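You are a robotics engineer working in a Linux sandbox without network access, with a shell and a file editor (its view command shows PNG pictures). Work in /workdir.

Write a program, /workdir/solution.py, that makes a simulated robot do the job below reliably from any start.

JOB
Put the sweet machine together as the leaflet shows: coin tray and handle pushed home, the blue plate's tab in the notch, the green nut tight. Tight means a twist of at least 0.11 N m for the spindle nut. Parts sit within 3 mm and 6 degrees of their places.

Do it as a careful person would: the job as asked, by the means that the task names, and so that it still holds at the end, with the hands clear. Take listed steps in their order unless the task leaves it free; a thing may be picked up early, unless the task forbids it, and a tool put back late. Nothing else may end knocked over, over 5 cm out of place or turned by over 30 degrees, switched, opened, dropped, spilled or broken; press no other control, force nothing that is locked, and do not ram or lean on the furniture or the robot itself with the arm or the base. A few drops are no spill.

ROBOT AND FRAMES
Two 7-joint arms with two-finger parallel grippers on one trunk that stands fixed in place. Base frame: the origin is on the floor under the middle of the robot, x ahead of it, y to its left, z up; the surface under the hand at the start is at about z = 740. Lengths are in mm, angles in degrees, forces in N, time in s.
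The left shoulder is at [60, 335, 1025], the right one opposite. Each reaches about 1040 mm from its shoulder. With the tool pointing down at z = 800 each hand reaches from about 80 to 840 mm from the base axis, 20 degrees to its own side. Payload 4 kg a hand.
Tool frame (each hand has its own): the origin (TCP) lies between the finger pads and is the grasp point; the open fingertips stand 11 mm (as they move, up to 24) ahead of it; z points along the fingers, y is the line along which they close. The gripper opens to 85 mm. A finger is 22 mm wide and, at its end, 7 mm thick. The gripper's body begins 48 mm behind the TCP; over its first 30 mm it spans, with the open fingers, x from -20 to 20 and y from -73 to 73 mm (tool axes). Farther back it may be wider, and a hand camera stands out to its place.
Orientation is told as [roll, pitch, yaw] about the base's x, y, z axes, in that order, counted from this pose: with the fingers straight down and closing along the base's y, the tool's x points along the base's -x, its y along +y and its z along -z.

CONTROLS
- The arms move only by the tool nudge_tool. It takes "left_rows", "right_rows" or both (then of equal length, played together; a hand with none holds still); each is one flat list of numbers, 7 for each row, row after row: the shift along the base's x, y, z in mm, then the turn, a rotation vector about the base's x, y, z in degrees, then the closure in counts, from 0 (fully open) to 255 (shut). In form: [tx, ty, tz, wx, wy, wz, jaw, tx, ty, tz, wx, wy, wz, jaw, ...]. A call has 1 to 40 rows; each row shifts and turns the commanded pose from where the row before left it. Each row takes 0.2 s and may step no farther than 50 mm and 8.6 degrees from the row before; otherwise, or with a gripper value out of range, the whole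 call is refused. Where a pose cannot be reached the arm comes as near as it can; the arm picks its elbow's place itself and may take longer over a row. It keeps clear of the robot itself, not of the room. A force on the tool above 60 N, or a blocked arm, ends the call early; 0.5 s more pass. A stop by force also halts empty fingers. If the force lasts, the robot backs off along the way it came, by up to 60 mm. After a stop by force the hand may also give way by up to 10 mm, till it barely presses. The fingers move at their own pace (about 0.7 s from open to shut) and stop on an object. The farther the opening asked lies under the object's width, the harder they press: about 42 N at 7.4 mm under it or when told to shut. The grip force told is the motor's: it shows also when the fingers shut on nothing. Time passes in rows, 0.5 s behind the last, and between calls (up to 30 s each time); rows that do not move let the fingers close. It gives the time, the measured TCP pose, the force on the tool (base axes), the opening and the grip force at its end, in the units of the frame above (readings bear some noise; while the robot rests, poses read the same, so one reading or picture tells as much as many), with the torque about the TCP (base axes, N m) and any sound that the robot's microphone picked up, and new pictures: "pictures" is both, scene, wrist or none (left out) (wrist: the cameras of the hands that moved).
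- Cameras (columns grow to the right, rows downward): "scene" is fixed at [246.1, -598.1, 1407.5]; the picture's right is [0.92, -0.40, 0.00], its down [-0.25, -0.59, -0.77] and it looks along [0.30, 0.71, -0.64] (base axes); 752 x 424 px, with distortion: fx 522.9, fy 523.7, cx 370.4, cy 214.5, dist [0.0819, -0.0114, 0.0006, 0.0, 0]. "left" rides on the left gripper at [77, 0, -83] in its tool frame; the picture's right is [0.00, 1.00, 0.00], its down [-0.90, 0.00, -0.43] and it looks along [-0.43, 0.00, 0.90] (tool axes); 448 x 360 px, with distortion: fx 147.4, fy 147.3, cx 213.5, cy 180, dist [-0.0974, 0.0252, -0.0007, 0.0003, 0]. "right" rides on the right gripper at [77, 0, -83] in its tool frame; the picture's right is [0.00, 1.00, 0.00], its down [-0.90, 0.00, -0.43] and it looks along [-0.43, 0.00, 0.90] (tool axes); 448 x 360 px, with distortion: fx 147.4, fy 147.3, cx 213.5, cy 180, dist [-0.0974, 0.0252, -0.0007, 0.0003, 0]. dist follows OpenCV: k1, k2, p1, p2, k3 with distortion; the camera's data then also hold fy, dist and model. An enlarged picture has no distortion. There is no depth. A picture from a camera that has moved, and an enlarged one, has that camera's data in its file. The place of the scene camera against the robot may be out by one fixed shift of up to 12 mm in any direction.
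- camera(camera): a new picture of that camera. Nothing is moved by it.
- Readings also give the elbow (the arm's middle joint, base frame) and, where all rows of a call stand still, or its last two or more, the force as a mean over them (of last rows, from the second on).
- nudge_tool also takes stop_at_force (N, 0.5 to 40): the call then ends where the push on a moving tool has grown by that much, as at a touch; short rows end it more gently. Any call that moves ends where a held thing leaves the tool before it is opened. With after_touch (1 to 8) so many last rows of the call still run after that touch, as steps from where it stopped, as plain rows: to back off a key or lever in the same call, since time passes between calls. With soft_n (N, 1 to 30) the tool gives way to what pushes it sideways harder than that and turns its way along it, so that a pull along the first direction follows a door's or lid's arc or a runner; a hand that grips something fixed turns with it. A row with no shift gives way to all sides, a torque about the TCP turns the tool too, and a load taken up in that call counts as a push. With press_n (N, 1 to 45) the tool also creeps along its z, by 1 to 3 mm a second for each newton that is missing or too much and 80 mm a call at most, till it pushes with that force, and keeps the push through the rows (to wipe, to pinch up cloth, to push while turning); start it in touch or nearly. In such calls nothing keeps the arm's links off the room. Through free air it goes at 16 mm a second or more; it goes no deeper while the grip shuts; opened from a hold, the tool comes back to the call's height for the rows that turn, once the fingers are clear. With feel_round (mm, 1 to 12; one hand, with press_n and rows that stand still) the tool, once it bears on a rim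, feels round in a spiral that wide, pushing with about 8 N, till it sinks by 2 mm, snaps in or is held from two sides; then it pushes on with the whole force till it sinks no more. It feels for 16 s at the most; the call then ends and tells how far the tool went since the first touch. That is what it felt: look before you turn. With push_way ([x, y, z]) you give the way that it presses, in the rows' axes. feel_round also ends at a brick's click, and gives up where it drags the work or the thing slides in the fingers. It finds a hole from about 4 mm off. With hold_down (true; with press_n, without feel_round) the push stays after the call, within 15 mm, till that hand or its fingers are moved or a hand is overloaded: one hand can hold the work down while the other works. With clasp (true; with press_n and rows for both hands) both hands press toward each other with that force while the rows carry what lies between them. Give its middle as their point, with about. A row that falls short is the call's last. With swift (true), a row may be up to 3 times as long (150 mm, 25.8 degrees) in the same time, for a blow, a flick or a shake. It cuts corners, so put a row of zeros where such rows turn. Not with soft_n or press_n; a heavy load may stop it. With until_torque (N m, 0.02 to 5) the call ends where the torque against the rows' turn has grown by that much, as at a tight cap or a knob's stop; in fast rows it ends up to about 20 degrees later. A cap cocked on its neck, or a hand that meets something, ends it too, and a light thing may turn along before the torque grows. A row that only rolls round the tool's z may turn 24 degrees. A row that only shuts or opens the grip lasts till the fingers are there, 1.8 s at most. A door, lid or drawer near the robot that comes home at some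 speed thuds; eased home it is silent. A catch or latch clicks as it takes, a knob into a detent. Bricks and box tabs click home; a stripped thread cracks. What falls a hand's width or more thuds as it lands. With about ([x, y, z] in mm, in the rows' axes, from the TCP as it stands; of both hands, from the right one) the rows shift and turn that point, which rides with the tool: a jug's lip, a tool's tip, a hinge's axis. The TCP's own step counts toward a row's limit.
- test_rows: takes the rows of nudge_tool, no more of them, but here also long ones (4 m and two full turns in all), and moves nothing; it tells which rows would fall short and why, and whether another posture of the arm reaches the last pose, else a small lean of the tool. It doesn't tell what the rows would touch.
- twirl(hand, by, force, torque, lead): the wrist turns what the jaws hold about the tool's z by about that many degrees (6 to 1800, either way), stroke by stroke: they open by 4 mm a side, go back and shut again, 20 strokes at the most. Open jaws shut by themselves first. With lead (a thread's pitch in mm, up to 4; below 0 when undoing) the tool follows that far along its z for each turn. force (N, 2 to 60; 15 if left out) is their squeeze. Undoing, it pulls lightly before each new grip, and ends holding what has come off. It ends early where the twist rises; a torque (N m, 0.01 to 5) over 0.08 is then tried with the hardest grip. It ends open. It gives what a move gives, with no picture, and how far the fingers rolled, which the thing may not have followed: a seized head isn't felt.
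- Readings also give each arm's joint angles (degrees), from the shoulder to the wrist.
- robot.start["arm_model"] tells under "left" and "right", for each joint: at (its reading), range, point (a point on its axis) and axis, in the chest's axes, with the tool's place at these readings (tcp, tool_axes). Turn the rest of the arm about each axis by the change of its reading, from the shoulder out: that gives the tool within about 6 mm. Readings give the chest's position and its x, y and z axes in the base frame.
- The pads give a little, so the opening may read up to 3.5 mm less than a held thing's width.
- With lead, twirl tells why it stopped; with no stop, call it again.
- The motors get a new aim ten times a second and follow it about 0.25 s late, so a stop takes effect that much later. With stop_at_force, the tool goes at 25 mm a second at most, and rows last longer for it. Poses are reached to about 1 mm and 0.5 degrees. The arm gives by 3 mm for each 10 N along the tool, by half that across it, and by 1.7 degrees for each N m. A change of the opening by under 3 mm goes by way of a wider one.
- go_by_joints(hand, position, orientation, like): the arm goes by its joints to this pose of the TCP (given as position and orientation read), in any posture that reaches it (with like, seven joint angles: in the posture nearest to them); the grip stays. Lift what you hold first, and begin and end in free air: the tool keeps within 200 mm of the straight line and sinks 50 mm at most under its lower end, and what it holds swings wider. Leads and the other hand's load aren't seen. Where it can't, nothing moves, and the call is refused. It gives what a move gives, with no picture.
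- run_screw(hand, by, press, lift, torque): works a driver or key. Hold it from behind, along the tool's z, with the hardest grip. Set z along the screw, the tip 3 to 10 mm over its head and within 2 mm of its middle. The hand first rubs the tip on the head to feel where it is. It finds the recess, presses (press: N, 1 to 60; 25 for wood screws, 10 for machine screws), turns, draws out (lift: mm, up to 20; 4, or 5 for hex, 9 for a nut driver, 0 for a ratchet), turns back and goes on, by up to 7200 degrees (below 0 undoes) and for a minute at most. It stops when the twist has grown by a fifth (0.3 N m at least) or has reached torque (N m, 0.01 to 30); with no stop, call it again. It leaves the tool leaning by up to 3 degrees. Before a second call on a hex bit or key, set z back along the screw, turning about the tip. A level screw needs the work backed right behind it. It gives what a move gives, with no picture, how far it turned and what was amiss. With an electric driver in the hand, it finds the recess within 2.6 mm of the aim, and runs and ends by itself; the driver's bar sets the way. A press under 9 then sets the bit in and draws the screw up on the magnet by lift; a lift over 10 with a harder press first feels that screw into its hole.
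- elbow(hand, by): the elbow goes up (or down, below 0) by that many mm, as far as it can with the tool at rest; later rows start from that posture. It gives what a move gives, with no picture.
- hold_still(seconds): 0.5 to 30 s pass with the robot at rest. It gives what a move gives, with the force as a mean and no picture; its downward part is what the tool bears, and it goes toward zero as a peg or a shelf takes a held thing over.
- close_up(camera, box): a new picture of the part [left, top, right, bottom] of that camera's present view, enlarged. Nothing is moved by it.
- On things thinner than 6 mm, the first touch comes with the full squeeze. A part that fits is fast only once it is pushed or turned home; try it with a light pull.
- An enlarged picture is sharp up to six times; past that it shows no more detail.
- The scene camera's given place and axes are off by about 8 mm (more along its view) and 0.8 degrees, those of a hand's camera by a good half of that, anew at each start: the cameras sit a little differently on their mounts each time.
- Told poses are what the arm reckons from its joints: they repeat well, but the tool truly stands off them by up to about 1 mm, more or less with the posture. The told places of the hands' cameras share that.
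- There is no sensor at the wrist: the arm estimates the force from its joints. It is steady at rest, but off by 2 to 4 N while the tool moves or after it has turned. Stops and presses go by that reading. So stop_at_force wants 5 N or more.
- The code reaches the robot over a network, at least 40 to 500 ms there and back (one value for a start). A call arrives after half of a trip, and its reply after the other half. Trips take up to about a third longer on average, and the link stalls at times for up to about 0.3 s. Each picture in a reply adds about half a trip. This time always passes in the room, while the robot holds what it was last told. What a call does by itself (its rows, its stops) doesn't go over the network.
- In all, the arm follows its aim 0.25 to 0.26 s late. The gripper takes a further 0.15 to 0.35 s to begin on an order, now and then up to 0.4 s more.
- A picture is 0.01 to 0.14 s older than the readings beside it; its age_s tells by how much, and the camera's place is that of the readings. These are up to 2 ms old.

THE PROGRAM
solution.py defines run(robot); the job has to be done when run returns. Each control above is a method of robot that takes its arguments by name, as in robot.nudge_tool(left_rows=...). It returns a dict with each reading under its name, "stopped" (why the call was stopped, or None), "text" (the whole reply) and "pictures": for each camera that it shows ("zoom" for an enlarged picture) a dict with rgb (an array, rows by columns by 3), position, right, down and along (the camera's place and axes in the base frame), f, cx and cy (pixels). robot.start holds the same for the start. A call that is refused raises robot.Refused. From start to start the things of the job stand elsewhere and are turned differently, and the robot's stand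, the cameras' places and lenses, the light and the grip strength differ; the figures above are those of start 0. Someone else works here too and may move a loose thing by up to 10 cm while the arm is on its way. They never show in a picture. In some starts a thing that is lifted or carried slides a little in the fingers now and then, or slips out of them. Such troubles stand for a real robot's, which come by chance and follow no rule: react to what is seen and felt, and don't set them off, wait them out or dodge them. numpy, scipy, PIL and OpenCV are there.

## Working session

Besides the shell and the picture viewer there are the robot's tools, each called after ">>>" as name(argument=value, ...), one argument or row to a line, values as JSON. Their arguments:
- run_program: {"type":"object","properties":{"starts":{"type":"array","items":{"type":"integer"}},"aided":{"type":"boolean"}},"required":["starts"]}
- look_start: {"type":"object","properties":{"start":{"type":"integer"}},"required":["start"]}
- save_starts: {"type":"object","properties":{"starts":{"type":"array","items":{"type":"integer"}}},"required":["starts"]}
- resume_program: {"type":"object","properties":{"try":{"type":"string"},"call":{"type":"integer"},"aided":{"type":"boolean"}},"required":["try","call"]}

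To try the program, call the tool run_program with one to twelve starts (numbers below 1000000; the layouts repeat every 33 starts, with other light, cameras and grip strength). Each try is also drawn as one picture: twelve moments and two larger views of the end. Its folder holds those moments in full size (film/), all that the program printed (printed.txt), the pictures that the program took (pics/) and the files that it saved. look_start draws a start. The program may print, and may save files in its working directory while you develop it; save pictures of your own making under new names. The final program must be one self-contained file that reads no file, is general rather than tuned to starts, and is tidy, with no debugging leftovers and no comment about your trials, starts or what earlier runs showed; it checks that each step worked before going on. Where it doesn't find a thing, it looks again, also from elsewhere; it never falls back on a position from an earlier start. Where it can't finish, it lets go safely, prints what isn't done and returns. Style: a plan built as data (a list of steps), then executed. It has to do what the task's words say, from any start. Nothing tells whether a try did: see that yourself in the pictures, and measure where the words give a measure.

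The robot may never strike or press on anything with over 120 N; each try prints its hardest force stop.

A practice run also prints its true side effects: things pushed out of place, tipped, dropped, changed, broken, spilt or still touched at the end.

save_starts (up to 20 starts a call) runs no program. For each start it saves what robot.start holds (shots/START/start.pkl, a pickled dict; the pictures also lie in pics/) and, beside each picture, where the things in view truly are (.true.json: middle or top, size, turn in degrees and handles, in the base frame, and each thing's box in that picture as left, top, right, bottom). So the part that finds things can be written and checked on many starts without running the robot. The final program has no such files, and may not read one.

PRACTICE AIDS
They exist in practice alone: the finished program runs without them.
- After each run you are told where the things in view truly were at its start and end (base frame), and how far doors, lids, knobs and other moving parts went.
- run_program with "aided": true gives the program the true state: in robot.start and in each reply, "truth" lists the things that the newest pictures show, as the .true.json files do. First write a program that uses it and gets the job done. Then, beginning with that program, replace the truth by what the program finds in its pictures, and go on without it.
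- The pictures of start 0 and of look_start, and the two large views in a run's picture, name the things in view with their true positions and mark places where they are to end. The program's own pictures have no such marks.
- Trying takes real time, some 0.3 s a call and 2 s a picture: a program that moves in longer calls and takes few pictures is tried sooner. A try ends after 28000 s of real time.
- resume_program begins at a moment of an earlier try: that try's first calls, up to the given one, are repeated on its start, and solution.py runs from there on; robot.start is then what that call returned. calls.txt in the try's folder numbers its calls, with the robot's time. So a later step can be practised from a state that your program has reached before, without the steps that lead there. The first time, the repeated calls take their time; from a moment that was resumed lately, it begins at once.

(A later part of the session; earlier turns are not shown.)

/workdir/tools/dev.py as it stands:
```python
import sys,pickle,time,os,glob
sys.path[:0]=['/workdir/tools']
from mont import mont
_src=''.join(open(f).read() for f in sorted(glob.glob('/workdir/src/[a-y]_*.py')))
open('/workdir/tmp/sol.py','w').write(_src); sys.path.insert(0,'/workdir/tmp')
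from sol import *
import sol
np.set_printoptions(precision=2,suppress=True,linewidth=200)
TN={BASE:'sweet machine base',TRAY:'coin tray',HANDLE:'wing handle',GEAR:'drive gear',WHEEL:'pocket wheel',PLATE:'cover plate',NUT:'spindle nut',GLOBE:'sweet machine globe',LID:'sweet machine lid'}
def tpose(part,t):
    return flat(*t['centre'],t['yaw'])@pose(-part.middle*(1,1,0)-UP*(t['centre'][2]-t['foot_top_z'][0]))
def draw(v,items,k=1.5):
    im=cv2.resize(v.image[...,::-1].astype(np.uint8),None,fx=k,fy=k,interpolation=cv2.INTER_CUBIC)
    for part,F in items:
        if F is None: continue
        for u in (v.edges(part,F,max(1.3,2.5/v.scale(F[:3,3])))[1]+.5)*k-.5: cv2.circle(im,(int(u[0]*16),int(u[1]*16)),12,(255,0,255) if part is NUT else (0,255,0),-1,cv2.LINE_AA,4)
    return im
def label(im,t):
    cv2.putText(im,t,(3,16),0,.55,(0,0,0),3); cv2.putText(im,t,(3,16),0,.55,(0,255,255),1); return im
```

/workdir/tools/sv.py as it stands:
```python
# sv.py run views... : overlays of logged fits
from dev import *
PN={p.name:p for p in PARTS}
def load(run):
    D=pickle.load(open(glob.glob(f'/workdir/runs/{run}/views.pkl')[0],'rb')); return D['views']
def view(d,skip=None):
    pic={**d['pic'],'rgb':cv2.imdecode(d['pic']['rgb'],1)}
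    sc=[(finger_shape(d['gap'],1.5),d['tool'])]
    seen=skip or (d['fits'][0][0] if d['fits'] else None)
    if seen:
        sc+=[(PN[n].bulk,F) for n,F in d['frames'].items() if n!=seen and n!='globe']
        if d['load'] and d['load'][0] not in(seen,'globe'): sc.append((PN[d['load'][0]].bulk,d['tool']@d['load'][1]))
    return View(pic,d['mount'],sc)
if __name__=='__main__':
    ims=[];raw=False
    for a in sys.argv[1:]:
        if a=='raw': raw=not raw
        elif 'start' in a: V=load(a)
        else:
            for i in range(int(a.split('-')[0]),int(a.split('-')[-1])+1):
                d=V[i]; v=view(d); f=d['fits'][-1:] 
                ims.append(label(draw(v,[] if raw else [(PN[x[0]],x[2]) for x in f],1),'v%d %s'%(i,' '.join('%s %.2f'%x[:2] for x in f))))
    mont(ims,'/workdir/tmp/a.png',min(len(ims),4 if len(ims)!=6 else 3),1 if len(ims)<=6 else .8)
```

```bash
cd /workdir; cat src/b_parts.py
```

```text
# ---------------------------------------------------------------- the hand and the parts

TABLE = 740.0


def fingertip(gap):
    """How far the fingertips stand ahead of the TCP at this opening."""
    return np.sqrt(57.15 ** 2 - (gap / 2 - 5.7) ** 2) - 32.7


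def finger_shape(gap, margin=0.0):
    tip = fingertip(gap) + margin
    links = ((11, 6.5, -37.5, 0), (7, 12, -44, -7), (14, 33, -56, -44))
    return [bar(half + margin, *sorted(side * (gap / 2 + np.array([-margin, thick + margin]))), tip + back, tip + front)
            for side in (-1, 1) for half, thick, back, front in links]


@lru_cache(maxsize=None)
def hand_skin(gap):
    """Points on the hand, its camera and its wrist, in the tool frame."""
    knuckle = 62 + gap * 11 / 85
    return skin(finger_shape(gap) + [
        bar(18, -knuckle, knuckle, -100, -56), bar(20, -42, 42, -56, -48), box(-57, -30, -18, 18, -124, -82),
        box(30, 100, -18, 18, -116, -82), box(0, 80, -46, 46, -172, -140), Disc(46, -260, -100)], 16)


def pointing(position=(0, 0, 0), heading=0.0, tilt=0.0):
    """A tool pose: the camera stands out toward the heading, and the fingers lean that way by tilt."""
    return flat(*position, heading) @ pose(turn=(0, -tilt, 0)) @ pose(turn=(180, 0, 0))


Grip = namedtuple("Grip", "tool pivot width opening cost")


def grips(tip, width, opening, headings, tilts, period=360):
    """Tool poses in a part's frame with the fingertips at tip; the first tilt is liked best."""
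    return [Grip(flat(yaw=spin) @ pointing(tip + 0.12 * abs(tilt) * UP, heading, tilt) @ flat(z=-fingertip(width)),
                 flat(yaw=spin) @ flat(*tip, heading), width, opening, min(abs(tilt - tilts[0]) / 20, 1))
            for spin, heading, tilt in product(range(0, 360, period), headings, tilts)]


class Part:
    """A shape standing on z = 0, its colour, how it is held and where it sits in the base's frame.

    Clarity is the share of its edges that a picture shows as a rule.
    The shape repeats every period degrees about z; with a period of 0 it is round.
    Lookalikes are the shifts and turns after which it shows much the same edges.
    Falls are the turns by which it may come to lie otherwise; the rescues are the grips to stand it up again.
    """

    def __init__(self, name, shape, colour, clarity, period, holds, seat=(0, 0, 0), bulk=None, opaque=True,
                 lookalikes=(), falls=(), rescues=()):
        self.name, self.shape, self.colour, self.clarity, self.period = name, shape, colour, clarity, period
        self.grips, self.rescues, self.seat, self.bulk, self.opaque = holds, rescues, pose(seat), bulk or shape, opaque
        self.lookalikes, self.skin = lookalikes, skin(self.bulk, 10)
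        self.middle = (self.skin.min(0) + self.skin.max(0)) / 2
        self.radius = length((self.skin - self.middle)[:, :2]).max()
        self.size = length(self.skin - self.middle).max()
        self.rests = [flat(*-carry(turn, self.middle)[:2], -carry(turn, self.skin)[:, 2].min()) @ turn for turn in falls]
        self.rests.insert(0, flat(*-self.middle[:2]))


# Ranges of log(green), log(red / green) and log(blue / green), each counted from the table's.
RED = ((-1.2, 0.2), (0.4, 1.6), (-0.1, 0.4))
YELLOW = ((0.35, 1.3), (-0.4, 0.15), (-1.3, -0.2))
BLUE = ((-0.4, 0.7), (-1.0, -0.35), (0.5, 1.1))
GREEN = ((-0.3, 0.9), (-1.2, -0.5), (-0.5, -0.05))
WHITE = ((0.55, 1.6), (-0.38, -0.09), (0.06, 0.32))
CHROME = ((0.3, 1.6), (-0.38, -0.07), (0.06, 0.32))
GLASS = ((0.1, 1.3), (-0.35, -0.09), (0.08, 0.3))
BLACK = ((-1.2, 0.1), (-0.35, -0.1), (0.11, 0.32))
BARE = ((-0.7, 0.45), (-0.08, 0.12), (-0.1, 0.08))

TEETH = [Block(carry(flat(yaw=spin), [(24, -3.06, 0), (28.1, -0.96, 0), (28.1, 0.96, 0), (24, 3.06, 0)]), 0, 8)
         for spin in range(0, 360, 15)]
POCKETS = [bore(10.8, centre) for centre in 31 * around(np.arange(0.0, 360, 90))]
SPINDLE_TOP, RING_TOP, SHAFT_END = 145.0, 119.0, -80.0

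BASE = Part(
    "base",
    [bar(62, -62, 62, 2.5, 75, fillet=1), Disc(61, 75, 107, [bore(49.3)]),
     Disc(53.85, 107, RING_TOP, [bore(49.3), bar(10, 45, 56, 106, 120)]), Disc(4.15, 75, SPINDLE_TOP, fillet=1.5),
     bar(29.9, -64, -62, 33, 73), bar(4, SHAFT_END, -62, 49, 57, fillet=0.8), box(36, 55.2, -64.8, -62, 37, 62)],
    RED, 0.75, 360, grips(55 * around(45.0) + 81 * UP, 13.5, 34, (-45, 135), (0, 20), 90))
TRAY = Part(
    "coin tray",
    [bar(29.2, -29.8, 49.6, 1.1, 21, [bar(26.9, -27.5, 47.3, 3, 30)], 1.2),
     bar(33.9, -33.3, -30.4, 0, 26, fillet=0.8), bar(4.85, -50, -33.3, 1, 20, fillet=1.5)],
    BLACK, 0.62, 360,
    grips((0, -43.3, 4), 10, 32, (90,), (38,)) + grips((0, -48.5, 3), 10, 32, (90, 270), (0,))
    + grips((0, 8, 6), 58, 78, (90, 270), (0,)),
    seat=(0, -31.6, 5.3),
    lookalikes=[way_round @ flat(x, y, 0, yaw) for way_round in (flat(), flat(y=18, yaw=180))
                for x, y, yaw in 2.4 * np.vstack([np.zeros(3), np.eye(3), -np.eye(3)])])
HANDLE = Part(
    "wing handle",
    [bar(22, -14.15, -1.45, 0.25, 15.7, fillet=4.3), bar(7.92, -1.5, 14, 0.15, 15.85)],
    CHROME, 0.55, 360,
    grips((0, -4.7, 1.9), 44, 62, (90,), (18, 30)) + grips((0, -7, 2.5), 44, 62, (90, 270), (0, 20, -20))
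    + grips((0, 0, 2.5), 28, 44, (0, 180), (0, 20, -20)),
    seat=(0, -79.7, 45))
GEAR = Part(
    "drive gear",
    [Disc(25.6, 0, 8, [bore(5.05)]), Disc(11, 8, 18, [bore(5.05)])] + TEETH,
    WHITE, 0.58, 15, grips((0, 0, 9.2), 22, 40, (0,), (0, 15), 30),
    seat=(0, 0, 75), bulk=[Disc(27, 0, 8), Disc(11, 8, 18, [bore(5)])])
WHEEL = Part(
    "pocket wheel",
    [Disc(47, 0, 10, [bore(5.03)] + POCKETS), Disc(12, 10, 22, [bore(5.03)])],
    YELLOW, 0.85, 90, grips((0, 0, 11.3), 24, 42, (0,), (0, 20), 30), seat=(0, 0, 93))
PLATE = Part(
    "cover plate",
    [Block(47 * around(np.linspace(12.66, 167.34, 21)), 0, 3), bar(7.75, 40, 53, 0, 3),
     Disc(16, 0, 3, [bore(5)]), Disc(11, 3, 15, [bore(5)])],
    BLUE, 0.85, 360, grips((0, 0, 4.2), 22, 40, (0,), (0, 20), 30), seat=(0, 0, 115))
NUT = Part(
    "spindle nut",
    [Block(15 * around(np.arange(0.0, 360, 45)), 3.6, 16, [bore(4.3)]), Disc(8, 0, 3.6, [bore(4.3)])],
    GREEN, 0.78, 45, grips((0, 0, 3.1), 28, 44, (22.5,), (0, 20), 45), seat=(0, 0, 130),
    falls=[pose(turn=(0, lean, 0)) @ flat(yaw=22.5) for lean in (90, 180)],
    rescues=grips((0, 0, 3.1), 28, 44, (22.5,), (60, -30, 90, -90), 45)
    + grips((0, 0, -8.7), 28, 44, (22.5,), (150, -120), 45))
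GLOBE = Part(
    "globe",
    [Disc(58.15, 0, 100.2, [bore(54.65)])],
    GLASS, 0.68, 0, grips((55.8, 0, 75.6), 5, 34, (90, 270), (0, 15), 30), seat=(0, 0, 107), opaque=False,
    falls=[pose(turn=(0, 90, 0))], rescues=grips((55.8, 0, 75.6), 5, 34, (90, 270), (-15,), 30))
LID = Part(
    "lid",
    [Disc(60.85, 7.8, 13.65, fillet=1.5), Disc(12.6, 28, 43.1, fillet=2.4), Disc(53, 0, 7.8)],
    RED, 0.88, 0, grips((0, 0, 26), 26, 46, (0,), (0, 20), 30), seat=(0, 0, 199.3))
PARTS = (BASE, LID, GLOBE, WHEEL, PLATE, GEAR, TRAY, NUT, HANDLE)
```

```bash
cd /workdir; cat src/c_vision.py
```

```text
# ---------------------------------------------------------------- seeing

Sighting = namedtuple("Sighting", "score frame")
NOTHING = Sighting(0.0, None)
SURE = 0.72

# How far a pose may be from its guess: along x, y, z and about x, y, z.
ON_TABLE = (20, 20, 0.3, 0.02, 0.02, 20)
UPRIGHT = (20, 20, 6, 0.02, 0.02, 20)
ON_SPINDLE = (0.15, 0.15, 5, 2, 2, 20)
ON_RIM = (1, 1, 5, 2, 2, 20)
IN_FRONT = (0.5, 5, 0.1, 1, 0.1, 0.5)
HELD_LEVEL = (3, 0.5, 0.02, 0.02, 0.02, 1)
HELD_TIPPED = (3, 0.5, 0.02, 0.02, 5, 1)
HELD_ANYHOW = (3, 0.5, 3, 0.7, 5, 8)
MOUNT_PLAY = (5, 5, 8, 0.6, 0.6, 0.6)


class View:
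    """An undistorted picture, its camera's pose, and the (shape, pose) pairs that hide things in it."""

    def __init__(self, picture, mount, screens=()):
        self.image = cv2.GaussianBlur(picture["rgb"].astype(np.float32), (0, 0), 0.8)
        self.focal, self.centre = picture["f"], np.array([picture["cx"], picture["cy"]]) - 0.5
        self.camera = camera_pose(picture) @ mount
        self.screens = list(screens)

    def pixels(self, points):
        local = carry(inverse(self.camera), points)
        return local[..., :2] / np.maximum(local[..., 2:], 1) * self.focal + self.centre

    def scale(self, points):
        """Pixels per mm near these points."""
        return self.focal / max(np.mean(carry(inverse(self.camera), points)[..., 2]), 1)

    def on_level(self, pixels, height):
        rays = (pixels - self.centre) / self.focal @ self.camera[:3, :2].T + self.camera[:3, 2]
        return self.camera[:3, 3] + rays * (height - self.camera[2, 3]) / rays[..., 2:]

    def within(self, pixels):
        return np.all((pixels > 3) & (pixels < np.array(self.image.shape[1::-1]) - 4), -1)

    def shows(self, points):
        shown = self.within(self.pixels(points))
        for shape, frame in self.screens:
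            back = inverse(frame)
            shown &= ~hidden_by(shape, carry(back, points), carry(back, self.camera[:3, 3]))
        return shown

    def edges(self, part, frame, pitch=1.3, coarse=False):
        """Points on a part's edges in sight, their pixels and the unit vectors across them."""
        eye = carry(inverse(frame), self.camera[:3, 3])
        points, along = visible_edges(part.bulk if coarse else part.shape, eye, pitch, part.opaque)
        points, ahead = carry(frame, points), carry(frame, points + 0.1 * along)
        shown = self.shows(points)
        pixels = self.pixels(points[shown])
        return points[shown], pixels, unit(self.pixels(ahead[shown]) - pixels)[:, ::-1] * (1, -1)

    def nearest_edges(self, pixels, across, reach):
        """How far across each pixel the likeliest edge lies, and how distinct it is (0 to 1)."""
        steps = np.arange(-int(reach) - 3, int(reach) + 4)
        lines = pixels[:, None] + steps[:, None] * across[:, None]
        along = across[:, None, ::-1] * (1, -1)
        profile = np.mean([sample(self.image, lines + side * along) for side in (-1.5, 0, 1.5)], 0)
        slope = length(profile[:, 2:] - profile[:, :-2]) / 2
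        before, here, after = slope[:, :-2], slope[:, 1:-1], slope[:, 2:]
        peaks = (here > before) & (here >= after) & (here > 2.5)
        peaks &= here > 0.3 * cv2.dilate(slope, np.ones((1, 9)))[:, 1:-1]
        offsets = np.where(peaks, steps[2:-2] + 0.5 * (before - after) / np.minimum(before - 2 * here + after, -1e-6), 0)
        best = np.arange(len(pixels)), np.argmax(peaks * here / (here + 10) * np.exp(-(offsets / reach) ** 2), 1)
        return offsets[best], (peaks * here / (here + 6))[best]

    def edge_field(self, shrink):
        """For each pixel of a shrunk copy, a complex number: an edge's distinctness and twice its angle."""
        image = np.sqrt(cv2.resize(self.image, None, fx=shrink, fy=shrink, interpolation=cv2.INTER_AREA))
        field = np.sum((cv2.Sobel(image, -1, 1, 0) + 1j * cv2.Sobel(image, -1, 0, 1)) ** 2, -1)
        return field / (np.abs(field) + 6)


def camera_pose(picture):
    axes = Rotation.from_matrix(np.transpose([picture["right"], picture["down"], picture["along"]]))
    return pose(picture["position"], axes.as_rotvec(degrees=True))


def sample(image, pixels):
    return cv2.remap(image, pixels.astype(np.float32), None, cv2.INTER_LINEAR, borderMode=cv2.BORDER_REPLICATE)


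def shifted(pivot, change):
    """The motion that shifts and turns a pivot frame by six numbers in its own axes."""
    return pivot @ pose(change[:3], change[3:6]) @ inverse(pivot)


def alignment(field, pixels, across):
    """For each pixel, from -1 to 1, how nearly an edge field runs as expected there."""
    found = sample(np.dstack([field.real, field.imag]), pixels[None])[0] @ (1, 1j)
    return (found * (across @ (1, -1j)) ** 2).real


def agreement(view, part, frame):
    """How well the picture bears out a part's edges, in place and in direction; about 1 where it is right."""
    points, pixels, across = view.edges(part, frame)
    if len(points) < 30:
        return 0.0
    tolerance, shrink = max(0.8, 0.5 * view.scale(points)), min(1.0, 1 / view.scale(points))
    offsets, weights = view.nearest_edges(pixels, across, tolerance)
    in_place = (weights > 0) & (np.abs(offsets) < tolerance)
    in_direction = alignment(view.edge_field(shrink), (pixels + 0.5) * shrink - 0.5, across)
    return float(np.mean(in_place + in_direction) / 2 / part.clarity)


def fit(views, part, guess, spread, reaches, pivot=None):
    """Moves a guessed pose onto the pictures' edges, searching ever less far (reaches, in mm).

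    With twelve numbers in spread, the last six let the camera move on its mount.
    Gives the pose and all the numbers' changes.
    """
    pivot = pose(guess[:3, 3]) if pivot is None else pivot
    stiffness = 1 / np.square(spread, dtype=float)
    change = np.zeros(len(spread))

    def placed(view, numbers):
        frame = shifted(pivot, numbers) @ guess
        return inverse(shifted(view.camera, numbers[6:])) @ frame if len(numbers) > 6 else frame

    for reach in reaches:
        equations = []
        for view in views:
            frame = placed(view, change)
            points, pixels, across = view.edges(part, frame, max(1.3, reach / 1.5))
            if len(points) < 10:
                return guess, 0 * change
            scale = view.scale(points)
            span = max(1.5, reach * scale)
            offsets, weights = view.nearest_edges(pixels, across, span)
            own = carry(inverse(frame), points)
            slopes = [np.sum((view.pixels(carry(placed(view, change + step), own)) - pixels) * across, 1) / 0.01
                      for step in 0.01 * np.eye(len(change))]
            equations.append((np.transpose(slopes) / span, offsets / span, weights * (span / scale / 0.5) ** 2))
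        slopes, offsets, weights = joined(equations)
        step = 0 * change
        for width in (0.6, 0.6, 0.6, 0.3, 0.3, 0.3, 0.3):
            weighted = slopes.T * weights / (1 + ((offsets - slopes @ step) / width) ** 2) ** 2
            step = np.linalg.solve(weighted @ slopes + np.diag(stiffness), weighted @ offsets - stiffness * change)
        change = change + step
    return shifted(pivot, change) @ guess, change


def best_fit(view, part, guesses, spread, pivot=None):
    frames = [fit([view], part, guess, spread, reaches, pivot)[0]
              for guess in guesses for reaches in ((3, 2, 1.3, 0.8, 0.5), (1, 0.7, 0.5))]
    return max((Sighting(agreement(view, part, frame), frame) for frame in frames),
               key=lambda sighting: sighting.score, default=NOTHING)


def slide(view, part, guesses, reach):
    """Slides each guessed pose level, up to reach, to where its edges match; the best come first."""
    middle = carry(guesses[0], part.middle)
    shrink = min(1.0, 0.8 / view.scale(middle))
    span = int(reach * view.scale(middle) * shrink) + 1
    windows = np.lib.stride_tricks.sliding_window_view(np.pad(view.edge_field(shrink), span), (2 * span + 1,) * 2)
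    found = []
    for guess in guesses:
        _, pixels, across = view.edges(part, guess, part.size / 12, coarse=shrink > 0.7)
        if len(pixels) >= 20:
            columns, rows = np.minimum((pixels * shrink).astype(int), np.array(windows.shape[1::-1]) - 1).T
            match = np.tensordot((across @ (1, -1j)) ** 2, windows[rows, columns], 1).real / len(pixels)
            shift = (np.array(cv2.minMaxLoc(np.ascontiguousarray(match))[3]) - span) / shrink
            middle = carry(guess, part.middle)
            found.append(Sighting(match.max(), pose(view.on_level(view.pixels(middle) + shift, middle[2]) - middle) @ guess))
    return sorted(found, key=lambda sighting: -sighting.score)


def likeliest(view, part, guesses):
    """The few guessed poses whose edges match best where they are."""
    shrink = min(1.0, 0.8 / view.scale(guesses[0][:3, 3]))
    field = view.edge_field(shrink)

    def match(guess):
        _, pixels, across = view.edges(part, guess, part.size / 15)
        return np.sum(alignment(field, (pixels + 0.5) * shrink - 0.5, across)) / (len(pixels) + 20) if len(pixels) else 0

    return sorted(guesses, key=match)[-4:]


def turned(part, frame, swing, about):
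    """A pose, turned in small steps up to swing either way about the upright through a point of the part."""
    pivot, swing = pose(carry(frame, about)), min(swing, 180 if 45 < lean_of(frame) < 135 else part.period / 2)
    yaws = np.unique(np.linspace(-swing, swing, max(7, int(swing / 3.7) + 1)))
    return [shifted(pivot, (0, 0, 0, 0, 0, yaw)) @ frame for yaw in yaws]


def recognise(view, part, guess, reach, spread=ON_TABLE, swing=180):
    """Finds a part that is up to reach from a guessed pose and turned from it by up to swing."""
    rough = slide(view, part, turned(part, guess, swing, part.middle), reach)
    guesses = [again.frame for first in rough[:3] for again in slide(view, part, [first.frame], reach / 3)]
    found = best_fit(view, part, guesses, spread)
    if part.lookalikes and found.score > 0.6:
        return best_fit(view, part, [found.frame @ other for other in part.lookalikes], spread)
    if part is BASE and swing > 45 and found.score:
        quarters = facing_right(view, found.frame)
        return best_fit(view, part, quarters, spread) if len(quarters) == 1 else NOTHING
    return found


def facing_right(view, frame):
    """Of a base pose's four quarter turns, those that best have chrome on the front and none in the notch."""
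    quarters = np.array([frame @ flat(yaw=yaw) for yaw in range(0, 360, 90)])
    marks = np.array([(-3, 51.4, RING_TOP + 0.1), (3, 51.4, RING_TOP + 0.1), (-20, -64.1, 55), (20, -64.1, 55)])
    votes = []
    for quarter in quarters:
        points = carry(quarter, marks)
        red, green, _ = sample(view.image, view.pixels(points)[None])[0].T + 8
        facing = unit(carry(inverse(quarter), view.camera[:3, 3]) - marks[2])[1] < -0.2
        chrome = np.where((green > 0.68 * red) & (green < 1.17 * red), 1, -1)
        votes.append((view.shows(points) * chrome) @ (-1, -1, facing, facing))
    return quarters[np.equal(votes, max(votes))]


CELL = 4.0
GRID = np.stack(np.meshgrid(np.arange(220, 940, CELL), np.arange(-520, 520, CELL), [TABLE], indexing="ij"), -1)[:, :, 0]


def colour_map(view, colour, height=0.0):
    """For each cell of the table, how nearly the picture shows this colour at a height over it."""
    def tones(points):
        pixels = view.pixels(points)
        red, green, blue = np.moveaxis(np.log(sample(view.image, pixels) + 8), -1, 0)
        return np.stack([green, red - green, blue - green], -1), view.within(pixels)

    tone, inside = tones(GRID + height * UP)
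    ahead = inside & (np.abs(GRID[..., 0] - 540) < 140) & (np.abs(GRID[..., 1] - 50) < 200)
    if not ahead.any():
        return np.zeros(inside.shape)
    tone = tone - np.median(tone[ahead], 0)
    low, high = np.transpose(colour)
    return inside * np.prod(1 - ramp(np.maximum(low - tone, tone - high), 0, np.array([0.2, 0.07, 0.07])), -1)


def ring_mean(cells, inner, outer):
    """For each cell, the mean over those between two distances from it."""
    steps = CELL * np.arange(-int(outer / CELL), int(outer / CELL) + 1)
    distances = np.hypot(steps, steps[:, None])
    ring = (distances >= inner) & (distances <= outer)
    return cv2.filter2D(cells.astype(float), -1, ring / ring.sum(), borderType=cv2.BORDER_CONSTANT)


def candidates(view, part, rests):
    """Poses at the patches that have the part's colour and about its outline, likeliest first."""
    likeness = colour_map(view, part.colour, part.middle[2])
    core = (0, 0.8 * part.radius) if part.opaque else (0.7 * part.radius, 1.1 * part.radius)
    ring = 1.1 * part.size, 1.3 * part.size + 10
    patches = ring_mean(likeness, *core) * (1 - ring_mean(likeness, *ring)) ** 2
    patches *= 0.3 + ring_mean(colour_map(view, BARE, part.middle[2]), *ring)
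    peaks = (patches == cv2.dilate(patches, np.ones((int(1.5 * part.radius / CELL) | 1,) * 2))) & (patches > 0.03)
    found = []
    for cell in np.argwhere(peaks)[np.argsort(-patches[peaks])[:4 if part.period == 360 else 8]]:
        guesses = [guess for rest in rests for guess in turned(part, pose(GRID[tuple(cell)]) @ rest, 180, part.middle)]
        found += [Sighting(best.score * patches[tuple(cell)] ** 0.3, best.frame)
                  for best in slide(view, part, guesses, 0.7 * part.size)[:1]]
    return sorted(found, key=lambda sighting: -sighting.score)
```

```bash
cd /workdir; cat src/e_plan.py; python3 tools/sv.py 049_start83 96 98 102 103
```

```text
# ---------------------------------------------------------------- choosing grasps and places

Grasp = namedtuple("Grasp", "cost arm grip spin")
Stand = namedtuple("Stand", "cost frame room blockers")

HOVER = 55.0
TALLEST_STRANGER = TABLE + 215
RUNS = {TRAY: 108.0, HANDLE: 22.0}
BASE_OUTLINE = [(-68, -68, 0), (-25, -94, 0), (25, -94, 0), (68, -68, 0), (68, 68, 0), (-68, 68, 0)]


def cells_of(points):
    return np.clip(np.round((points - GRID[0, 0])[..., :2] / CELL), 0, np.array(GRID.shape[:2]) - 1).astype(np.int32)


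def cover(points):
    """The table's cells within the outline of these points."""
    return cv2.fillConvexPoly(np.zeros(GRID.shape[:2], np.uint8), cv2.convexHull(cells_of(points)[:, ::-1].copy()), 1) > 0


def depth_in(cells):
    return CELL * np.minimum(cv2.distanceTransform(cells.astype(np.uint8), cv2.DIST_L2, 5), 250)


def lookup(cells, points):
    return cells[tuple(np.moveaxis(cells_of(points), -1, 0))]


def glide(start, goal, number):
    """Level poses from one to another."""
    shift, turn = goal[:3, 3] - start[:3, 3], wrap(yaw_of(goal) - yaw_of(start))
    return [flat(*(start[:3, 3] + share * shift), yaw_of(start) + share * turn) for share in np.linspace(0, 1, number)]


class Layout:
    """Where the parts are, where the table is bare, and where things of no concern to the job may stand."""

    def __init__(self, arms):
        self.arms, self.frames = arms, {}
        self.bare_depth, self.strange_depth = np.zeros(GRID.shape[:2]), np.full(GRID.shape[:2], 99.0)
        self.strange, self.work_area = self.strange_depth > 0, None

    def map_table(self, views):
        skins = [carry(frame, part.skin) for part, frame in self.frames.items()]
        under = np.any([cover(points) for points in skins], 0)
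        hidden = np.any([cover(view.on_level(view.pixels(points), TABLE)) for view in views for points in skins], 0)
        bare = depth_in(~under) < 10
        for view in views:
            shade = np.log(sample(view.image, view.pixels(GRID)) + 8)
            even = cv2.morphologyEx(shade, cv2.MORPH_GRADIENT, np.ones((3, 3))).max(-1) < 0.22
            bare |= even & (colour_map(view, BARE) > 0.5)
        free = cv2.medianBlur((bare | (depth_in(~hidden) < 14)).astype(np.uint8), 5) > 0
        regions = cv2.connectedComponents((depth_in(free) > 12).astype(np.uint8))[1]
        free = depth_in(~np.isin(regions, regions[under & (regions > 0)])) < 14
        if self.work_area is None:
            self.work_area = cover(np.vstack(skins + [arm.shoulder for arm in self.arms]))
        outside = depth_in(~self.work_area)
        self.strange = depth_in(~free) > CELL
        self.bare_depth = depth_in(free & (depth_in(~bare) < 10) & (outside < 45))
        self.strange_depth = depth_in(~(self.work_area | (free & bare))) + 0.3 * outside

    def screens(self, seen):
        return [(part.bulk, frame) for part, frame in self.frames.items() if part is not seen and part.opaque]

    def clearance(self, points, ignored=None):
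        """How near points come to the parts, up to 40."""
        least = 40.0
        for part, frame in self.frames.items():
            near = points[length(points - carry(frame, part.middle)) < part.size + least]
            if part is not ignored and len(near):
                least = min(least, distance_to(part.bulk, carry(inverse(frame), near)).min())
        return least

    def straying(self, points):
        """How far low points reach in among things that are not the job's."""
        return lookup(self.strange_depth, points[points[:, 2] < TALLEST_STRANGER]).max(initial=0)

    def crowding(self, tool, opening, ignored=None):
        """How cramped the hand is in a pose; infinite where it would touch."""
        points = carry(tool, hand_skin(opening))
        room = self.clearance(points, ignored)
        if room < 1.5 or points[:, 2].min() < TABLE - 1:
            return np.inf
        return 3 * ramp(room, 15, 0) ** 2 + self.straying(points) / 20

    def lifted_clear(self, path, body, low):
        """A path of the tool, raised so that the body it carries clears everything; if low, no sooner than need be."""
        allowed = max(self.straying(carry(end, body)) for end in (path[0], path[-1])) + 10
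        ends, heights = (path[0][2, 3], path[-1][2, 3]), []
        for tool in path:
            for height in count(min(ends), 10):
                points = carry(at_height(tool, height), body)
                if points[:, 2].min() > TABLE + 20 and self.straying(points) <= allowed and self.clearance(points) > 18:
                    heights.append(height)
                    break
        if not low:
            return [at_height(tool, max(tool[2, 3], *heights)) for tool in path]
        heights = np.max([[ends[0]] + heights[:-1], heights, heights[1:] + [ends[1]]], 0)
        heights = np.minimum(np.maximum.accumulate(heights), np.maximum.accumulate(heights[::-1])[::-1])
        return [at_height(tool, height) for tool, height in zip(path, heights)]

    def best_grasp(self, part, frame, route, favourite):
        """The easiest way to take a part from a pose along a route of poses, spun as its symmetry allows."""
        known, spins = {}, range(0, 360, max(part.period, 30))

        def cost(arm, tool, opening):
            key = arm.side, (np.round(tool, 2) + 0.0).tobytes()
            if key not in known:
                strain = max(arm.strain(tool), arm.strain(raised(tool, 25)))
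                known[key] = strain if np.isinf(strain) else strain + self.crowding(tool, opening, part)
            return known[key]

        best = Grasp(np.inf, None, None, None)
        for arm, grip in product(self.arms, part.grips if lean_of(frame) < 45 else part.rescues):
            taking = grip.cost + cost(arm, frame @ grip.tool, grip.opening) + 0.3 * (arm is not favourite)
            for spin in spins if taking < best.cost else ():
                tools = [goal @ flat(yaw=spin) @ grip.tool for goal in route]
                total = (taking + max(cost(arm, tool, grip.opening) for tool in tools)
                         + abs(wrap(heading_of(tools[0]) - heading_of(frame @ grip.tool))) / 360)
                if total < best.cost:
                    best = Grasp(total, arm, grip, flat(yaw=spin))
        return best

    def free_spots(self, part, frame, kept_free, rest=0):
        """Poses for a part on bare table, clear of the others and of the cells kept free; the handiest first."""
        taken = np.any([cover(carry(place, other.skin)) for other, place in self.frames.items() if other is not part], 0)
        room = np.minimum(np.minimum(depth_in(~taken), self.bare_depth), depth_in(~kept_free) + 9)
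        middles, found = GRID[::3, ::3][room[::3, ::3] > 20], []
        handiest = 180 if rest else -90 if part in RUNS else yaw_of(frame)
        for turn in (0, 30, -30, 60, -60, 90, -90) if rest or part.period == 360 else (0,):
            lying = flat(yaw=handiest + turn) @ part.rests[rest]
            least = lookup(room, middles + carry(lying, part.skin)[:, None]).min(0, initial=99)
            costs = length((middles - frame[:3, 3])[:, :2]) / 150 + 3 * ramp(least, 35, 10) + abs(turn) / 90
            found += [(cost, middle, lying) for cost, middle in zip(costs[least > 10], middles[least > 10])]
        return [pose(middle) @ lying for _, middle, lying in sorted(found, key=lambda option: option[0])[:300]]

    def stand_strain(self, stand, part):
        """How awkward a part is to put on, in its first grip, with the base standing so."""
        frame = pose(stand[:3, 3] + 25 * UP) if part is NUT else stand
        tools = [frame @ flat(y=-run) @ part.seat @ part.grips[0].tool for run in (RUNS.get(part, 0), 0)]
        return (min(max(arm.strain(tool) for tool in tools) for arm in self.arms) / 2
                + self.straying(carry(tools[0], hand_skin(32))) / 30)

    def best_stand(self, loose):
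        """Where the base should stand for the next steps, the cells which that needs, and the parts in the way.

        While the tray is loose the front has to be free; after that the nut has to be in reach from straight above.
        """
        base = self.frames[BASE]
        options = [(0.0, base)] + [
            (1.5 + np.hypot(x, y) / 80 + abs(wrap(yaw - yaw_of(base))) / 120, flat(*(base[:3, 3] + (x, y, 0)), yaw))
            for x, y, yaw in product(range(-160, 61, 20), range(-120, 121, 20), (yaw_of(base), *range(-150, -29, 15)))]
        cells = {part: cover(carry(self.frames[part], part.skin)) for part in loose}
        best = Stand(np.inf, None, None, None)
        for cost, stand in sorted(options, key=lambda option: option[0]):
            if cost >= best.cost:
                break
            slack = 0 if stand is base else 8
            nut_cost = self.stand_strain(pose((slack, 0, 0)) @ stand, NUT)
            if TRAY in loose:
                cost += min(nut_cost, 2.5) + self.stand_strain(stand, TRAY) + self.stand_strain(stand, HANDLE)
            else:
                cost += nut_cost + self.stand_strain(stand, HANDLE)
            if cost >= best.cost:
                continue
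            lane, elbow_room = (cover(carry(stand, bar(half + slack, -run - slack, -60, 0, 1).corners)) & (TRAY in loose)
                                for half, run in ((41, 200), (75, 300)))
            poses = [base] + glide(flat(*stand[:3, 3], yaw_of(base)), stand, 9)
            swept = cover(np.vstack([carry(frame, BASE_OUTLINE) for frame in poses])) & (stand is not base)
            blockers = [part for part in loose if np.any(
                cells[part] & (swept if part is TRAY else swept | elbow_room if part in (GLOBE, LID) else swept | lane))]
            cost += sum(0.6 + (part.size / 55) ** 3 for part in blockers) + np.sum(self.strange & (swept | lane)) / 3
            if cost < best.cost and all(self.free_spots(part, self.frames[part], swept | lane) for part in blockers):
                best = Stand(cost, stand, swept | lane, sorted(blockers, key=lambda part: -part.size))
        return best
```

View /workdir/tmp/a.png

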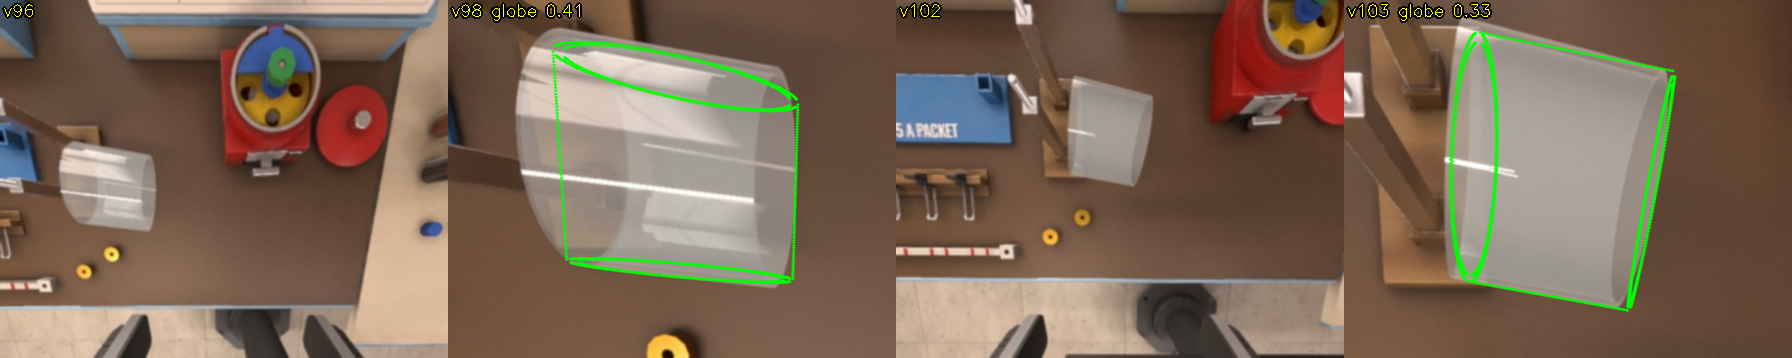

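```bash
cd /workdir; for f in runs/0[2-4]*_start*/trace.txt; do awk -v f=$f '/> take /{p=$6" "$7} /> lift/{t=$1} /left the tool/{split(f,a,"/"); s=$0; sub(/.*-> /,"",s); sub(/\] .*/,"]",s); print a[2], p, "dt", $1-t, s}' $f; done | head -70
```

```text
028_start0 lid . dt 3.9 [628.8 -171.4 936.4]
028_start0 lid . dt 4 [634.4 -175.5 957.7]
028_start4 coin tray dt 3.9 [511.3 -125.6 809.4]
030_start11 drive gear dt 4.3 [384.3 109.9 899.0]
032_start11 cover plate dt 2.8 [472.7 -217.4 784.4]
032_start3 drive gear dt 4.3 [512.6 -10.3 796.1]
033_start0 drive gear dt 3.9 [399.5 96.1 944.9]
033_start0 lid . dt 3.6 [638.5 -172.8 922.5]
033_start7 cover plate dt 3.7 [584.5 -278.6 870.8]
035_start33 pocket wheel dt 4 [526.1 96.4 886.4]
043_start36 coin tray dt 5.4 [466.3 -147.2 809.6]
044_start42 coin tray dt 3.7 [438.5 32.5 797.2]
044_start44 globe . dt 4.8 [617.0 116.7 975.1]
047_start49 pocket wheel dt 4.7 [587.2 150.5 911.4]
047_start49 lid . dt 5.3 [703.0 -93.6 999.8]
047_start51 drive gear dt 68.6 [650.1 -42.3 911.1]
047_start66 lid . dt 4.1 [625.9 -166.8 943.8]
049_start74 pocket wheel dt 3.7 [576.2 87.2 820.1]
049_start83 globe . dt 4.6 [672.8 188.1 992.7]
```

```bash
cd /workdir; cat src/d_arm.py | head -230; cat tmp/res.py; cat tools/state.py | head -40
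```

```text
# ---------------------------------------------------------------- the arms

class Trouble(Exception):
    """Something that a step needs did not come about."""


UPPER_ARM, FOREARM, WRIST_TO_TCP = 420.8, 314.4, 309.5
NEAREST, FARTHEST = 265.0, 722.0


def raised(frame, height):
    return pose(height * UP) @ frame


def at_height(frame, height):
    return raised(frame, height - frame[2, 3])


def heading_of(tool):
    """How far a tool is turned about the upright, whatever its lean."""
    return np.degrees(np.arctan2(tool[1, 0] + tool[0, 1], tool[0, 0] - tool[1, 1]))


def between(start, goal, step, winding=None, turn_step=7.5):
    """Tool poses along a straight line; on the way the tool turns about the upright by winding."""
    winding = wrap(heading_of(goal) - heading_of(start)) if winding is None else winding
    shift, lean = goal[:3, 3] - start[:3, 3], turn_of(flat(yaw=-winding) @ goal @ inverse(start))
    rows = int(max(length(shift) / step, np.hypot(winding, length(lean)) / turn_step)) + 1
    return [flat(*(start[:3, 3] + share * shift), share * winding) @ pose(turn=share * lean) @ pose(turn=turn_of(start))
            for share in np.arange(1, rows + 1) / rows]


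class Arm:
    """One arm with its hand and camera: tool is the measured pose, aim the commanded one."""

    def __init__(self, robot, side):
        self.robot, self.side, self.outward = robot, side, 1 if side == "left" else -1
        self.shoulder = np.array([60.0, 335.0 * self.outward, 1025.0])
        self.rest = pointing((470, 490 * self.outward, 1010))
        self.note(robot.start)
        self.aim, self.opening = self.tool, self.gap
        self.lens = robot.start["pictures"][side]
        self.bracket, self.mount = inverse(self.tool) @ camera_pose(self.lens), np.eye(4)

    def note(self, reply):
        turn = Rotation.from_euler("xyz", reply[self.side + "_orientation"], degrees=True)
        self.tool = pose(reply[self.side + "_position"], turn.as_rotvec(degrees=True)) @ pose(turn=(0, 180, 0))
        self.gap, self.joints = reply[self.side + "_finger_gap"], reply[self.side + "_joint angles"]
        self.twist, self.roll = reply[self.side + "_ft_torque"][2], self.outward * self.joints[6]

    def wrist(self, tool):
        """From the shoulder to the middle of the wrist."""
        return tool[:3, 3] - WRIST_TO_TCP * tool[:3, 2] - self.shoulder

    def bearing(self, tool):
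        x, y, _ = self.wrist(tool)
        return np.degrees(np.arctan2(y, x))

    def strain(self, tool):
        """How awkward a pose is for the arm; infinite where it is out of reach."""
        wrist = self.wrist(tool)
        distance, bearing = length(wrist), self.bearing(tool)
        roll = abs(wrap(heading_of(tool) - bearing))
        if not NEAREST < distance < FARTHEST or roll > 145 or wrist[0] < 120:
            return np.inf
        slope = np.arcsin(wrist[2] / distance) - np.arccos(
            (FOREARM ** 2 + distance ** 2 - UPPER_ARM ** 2) / (2 * FOREARM * distance))
        bend = np.degrees(np.arccos(tool[:3, 2] @ (np.cos(slope) * around(bearing) + np.sin(slope) * UP)))
        if bend > 108:
            return np.inf
        return ramp(distance, 670, FARTHEST) + ramp(distance, 330, NEAREST) + ramp(roll, 60, 145) ** 2 + ramp(bend, 20, 0)

    def within_reach(self, tool):
        """The pose, shifted level as far as is needed to bring it within the arm's length."""
        x, y, z = self.wrist(tool)
        limits = np.sqrt(np.maximum(np.array([NEAREST, FARTHEST]) ** 2 - z ** 2, 0))
        return pose((np.clip(np.hypot(x, y), *limits) - np.hypot(x, y)) * around(self.bearing(tool))) @ tool

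    def windings(self, goal):
        """The two ways to turn to a goal's heading; first that which leaves the last joint nearer its middle."""
        roll = -self.outward * (self.joints[6] + 0.5 * self.joints[4]) + self.bearing(self.tool) - self.bearing(goal)
        short = wrap(heading_of(goal) - heading_of(self.aim))
        return sorted((short, short - np.copysign(360, short)), key=lambda winding: abs(roll + winding))

    def rows(self, start, path):
        jaw = int(np.clip(round(3 * (85 - self.opening)), 0, 255))
        return {self.side + "_rows": [
            float(number) for before, after in zip([start] + path, path)
            for number in (*(after[:3, 3] - before[:3, 3]), *turn_of(after @ inverse(before)), jaw)]}

    def can_follow(self, path):
        stride = len(path) // 40 + 1
        return "every row is in reach" in self.robot.test_rows(**self.rows(self.aim, path[::-stride][::-1]))

    def follow(self, path, **options):
        """Goes through tool poses, a row for each; gives why it stopped early, if it did."""
        for first in range(0, len(path), 40):
            piece = path[first:first + 40]
            reply = self.robot.nudge_tool(**self.rows(self.aim, piece), **options)
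            self.note(reply)
            left_over = inverse(self.tool) @ piece[-1]
            astray = "out of reach" in reply["text"] or length(left_over[:3, 3]) > 15 or length(turn_of(left_over)) > 6
            self.aim = self.tool if reply["stopped"] or astray else piece[-1]
            if reply["stopped"] or astray:
                return reply["stopped"] or "the arm fell short"
        return None

    def move(self, goal, step=20, **options):
        return self.follow(between(self.aim, goal, step) + [goal], **options)

    def is_wound(self):
        return max(abs(self.joints[2]), abs(self.joints[4])) > 75

    def unwind(self):
        """Goes up into free air and stretches the wrist there, so that all joints can come back to their middles."""
        high = at_height(self.aim, max(TABLE + 330, self.aim[2, 3]))
        self.follow([self.within_reach(tool) for tool in between(self.aim, high, 25)])
        self.note(self.robot.go_by_joints(hand=self.side, position=[650, 335 * self.outward, 1125],
                                          orientation=[0, 50, 180], like=[0, 10, 0, 105, 0, 20, 0]))
        self.aim = self.tool

    def settle(self, goal, way):
        """Comes up to a pose in free air along a way, and again with less left over to the side."""
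        for _ in range(3):
            self.follow(between(self.aim, pose(-4 * way) @ goal, 5) + [pose(-back * way) @ goal for back in (4, 2, 0, 0)])
            left_over = goal[:3, 3] - self.tool[:3, 3]
            self.aim = pose(-left_over) @ goal
            if length(np.cross(left_over, way)) < 0.5:
                break

    def open(self, opening):
        """Sets the fingers' opening; 0 shuts them with full force."""
        self.opening = opening
        self.follow([self.aim])

    def look(self, bounds, screens):
        picture = self.robot.close_up(camera=self.side, box=[float(edge) for edge in bounds])["pictures"]["zoom"]
        return View(picture, self.mount, [(finger_shape(self.gap, 1.5), self.tool), *screens])

    def look_wide(self):
        height, width = self.lens["rgb"].shape[:2]
        return self.look((self.lens["cx"] - 0.325 * width, 0, self.lens["cx"] + 0.325 * width, 0.65 * height), ())

    def look_at(self, point, radius, screens):
        """An enlarged view of a ball around a point."""
        local = carry(inverse(self.tool @ self.bracket @ self.mount), point)
        ray, size = local[:2] / local[2], np.array(self.lens["rgb"].shape[1::-1])
        bent = ray * np.polyval([*self.lens["dist"][1::-1], 1], ray @ ray)
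        half = size * np.clip(radius * self.lens["f"] / local[2] / size[1], 1 / 12, 0.4)
        middle = np.clip(bent * self.lens["f"] + (self.lens["cx"], self.lens["cy"]), half, size - half)
        return self.look((*(middle - half), *(middle + half)), screens)



_run0 = run
def run(robot):
    class R:
        Refused=robot.Refused
        start={**robot.start,'pictures':{**robot.camera(camera='left')['pictures'],**robot.camera(camera='right')['pictures']}}
        def __getattr__(s,n): return getattr(robot,n)
    _run0(R())
# state.py RUN "part name": code that restores the job as it was before that part was taken; the call number goes to stderr
from sv import *
import re
run,name=sys.argv[1:3]; V=load(run)
l=[l for l in open(f'/workdir/runs/{run}/trace.txt') if '> fit_part '+name in l][0]; t=float(l.split()[0]); print('call',l.split()[2],'t',t,file=sys.stderr)
d=[d for d in V if d['t']>t+.1][0]; first=[e for e in V if len(e['frames'])==9][0]
order=['coin tray','wing handle','drive gear','pocket wheel','cover plate','spindle nut','globe','lid']
L=lambda D:{k:np.round(v,6).tolist() for k,v in D.items()}
print(f'''
def _restore(robot):
    job=Assembly(robot); PN={{p.name:p for p in PARTS}}
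    job.frames.update({{PN[k]:np.array(v) for k,v in {L(d['frames'])}.items()}})
    job.layout.work_area=cover(np.vstack([carry(np.array(v),PN[k].skin) for k,v in {L(first['frames'])}.items()]+[a.shoulder for a in job.arms.values()]))
    for k,v in {L({e['side']:e['mount'] for e in V})}.items(): job.arms[k].mount=np.array(v)
    job.calibrated=list(job.arms.values()); job.fitted=[PN[k] for k in {order[:order.index(name)]}]
    job.kept_free=np.zeros_like(job.kept_free); job.survey()
    return job
''')
```

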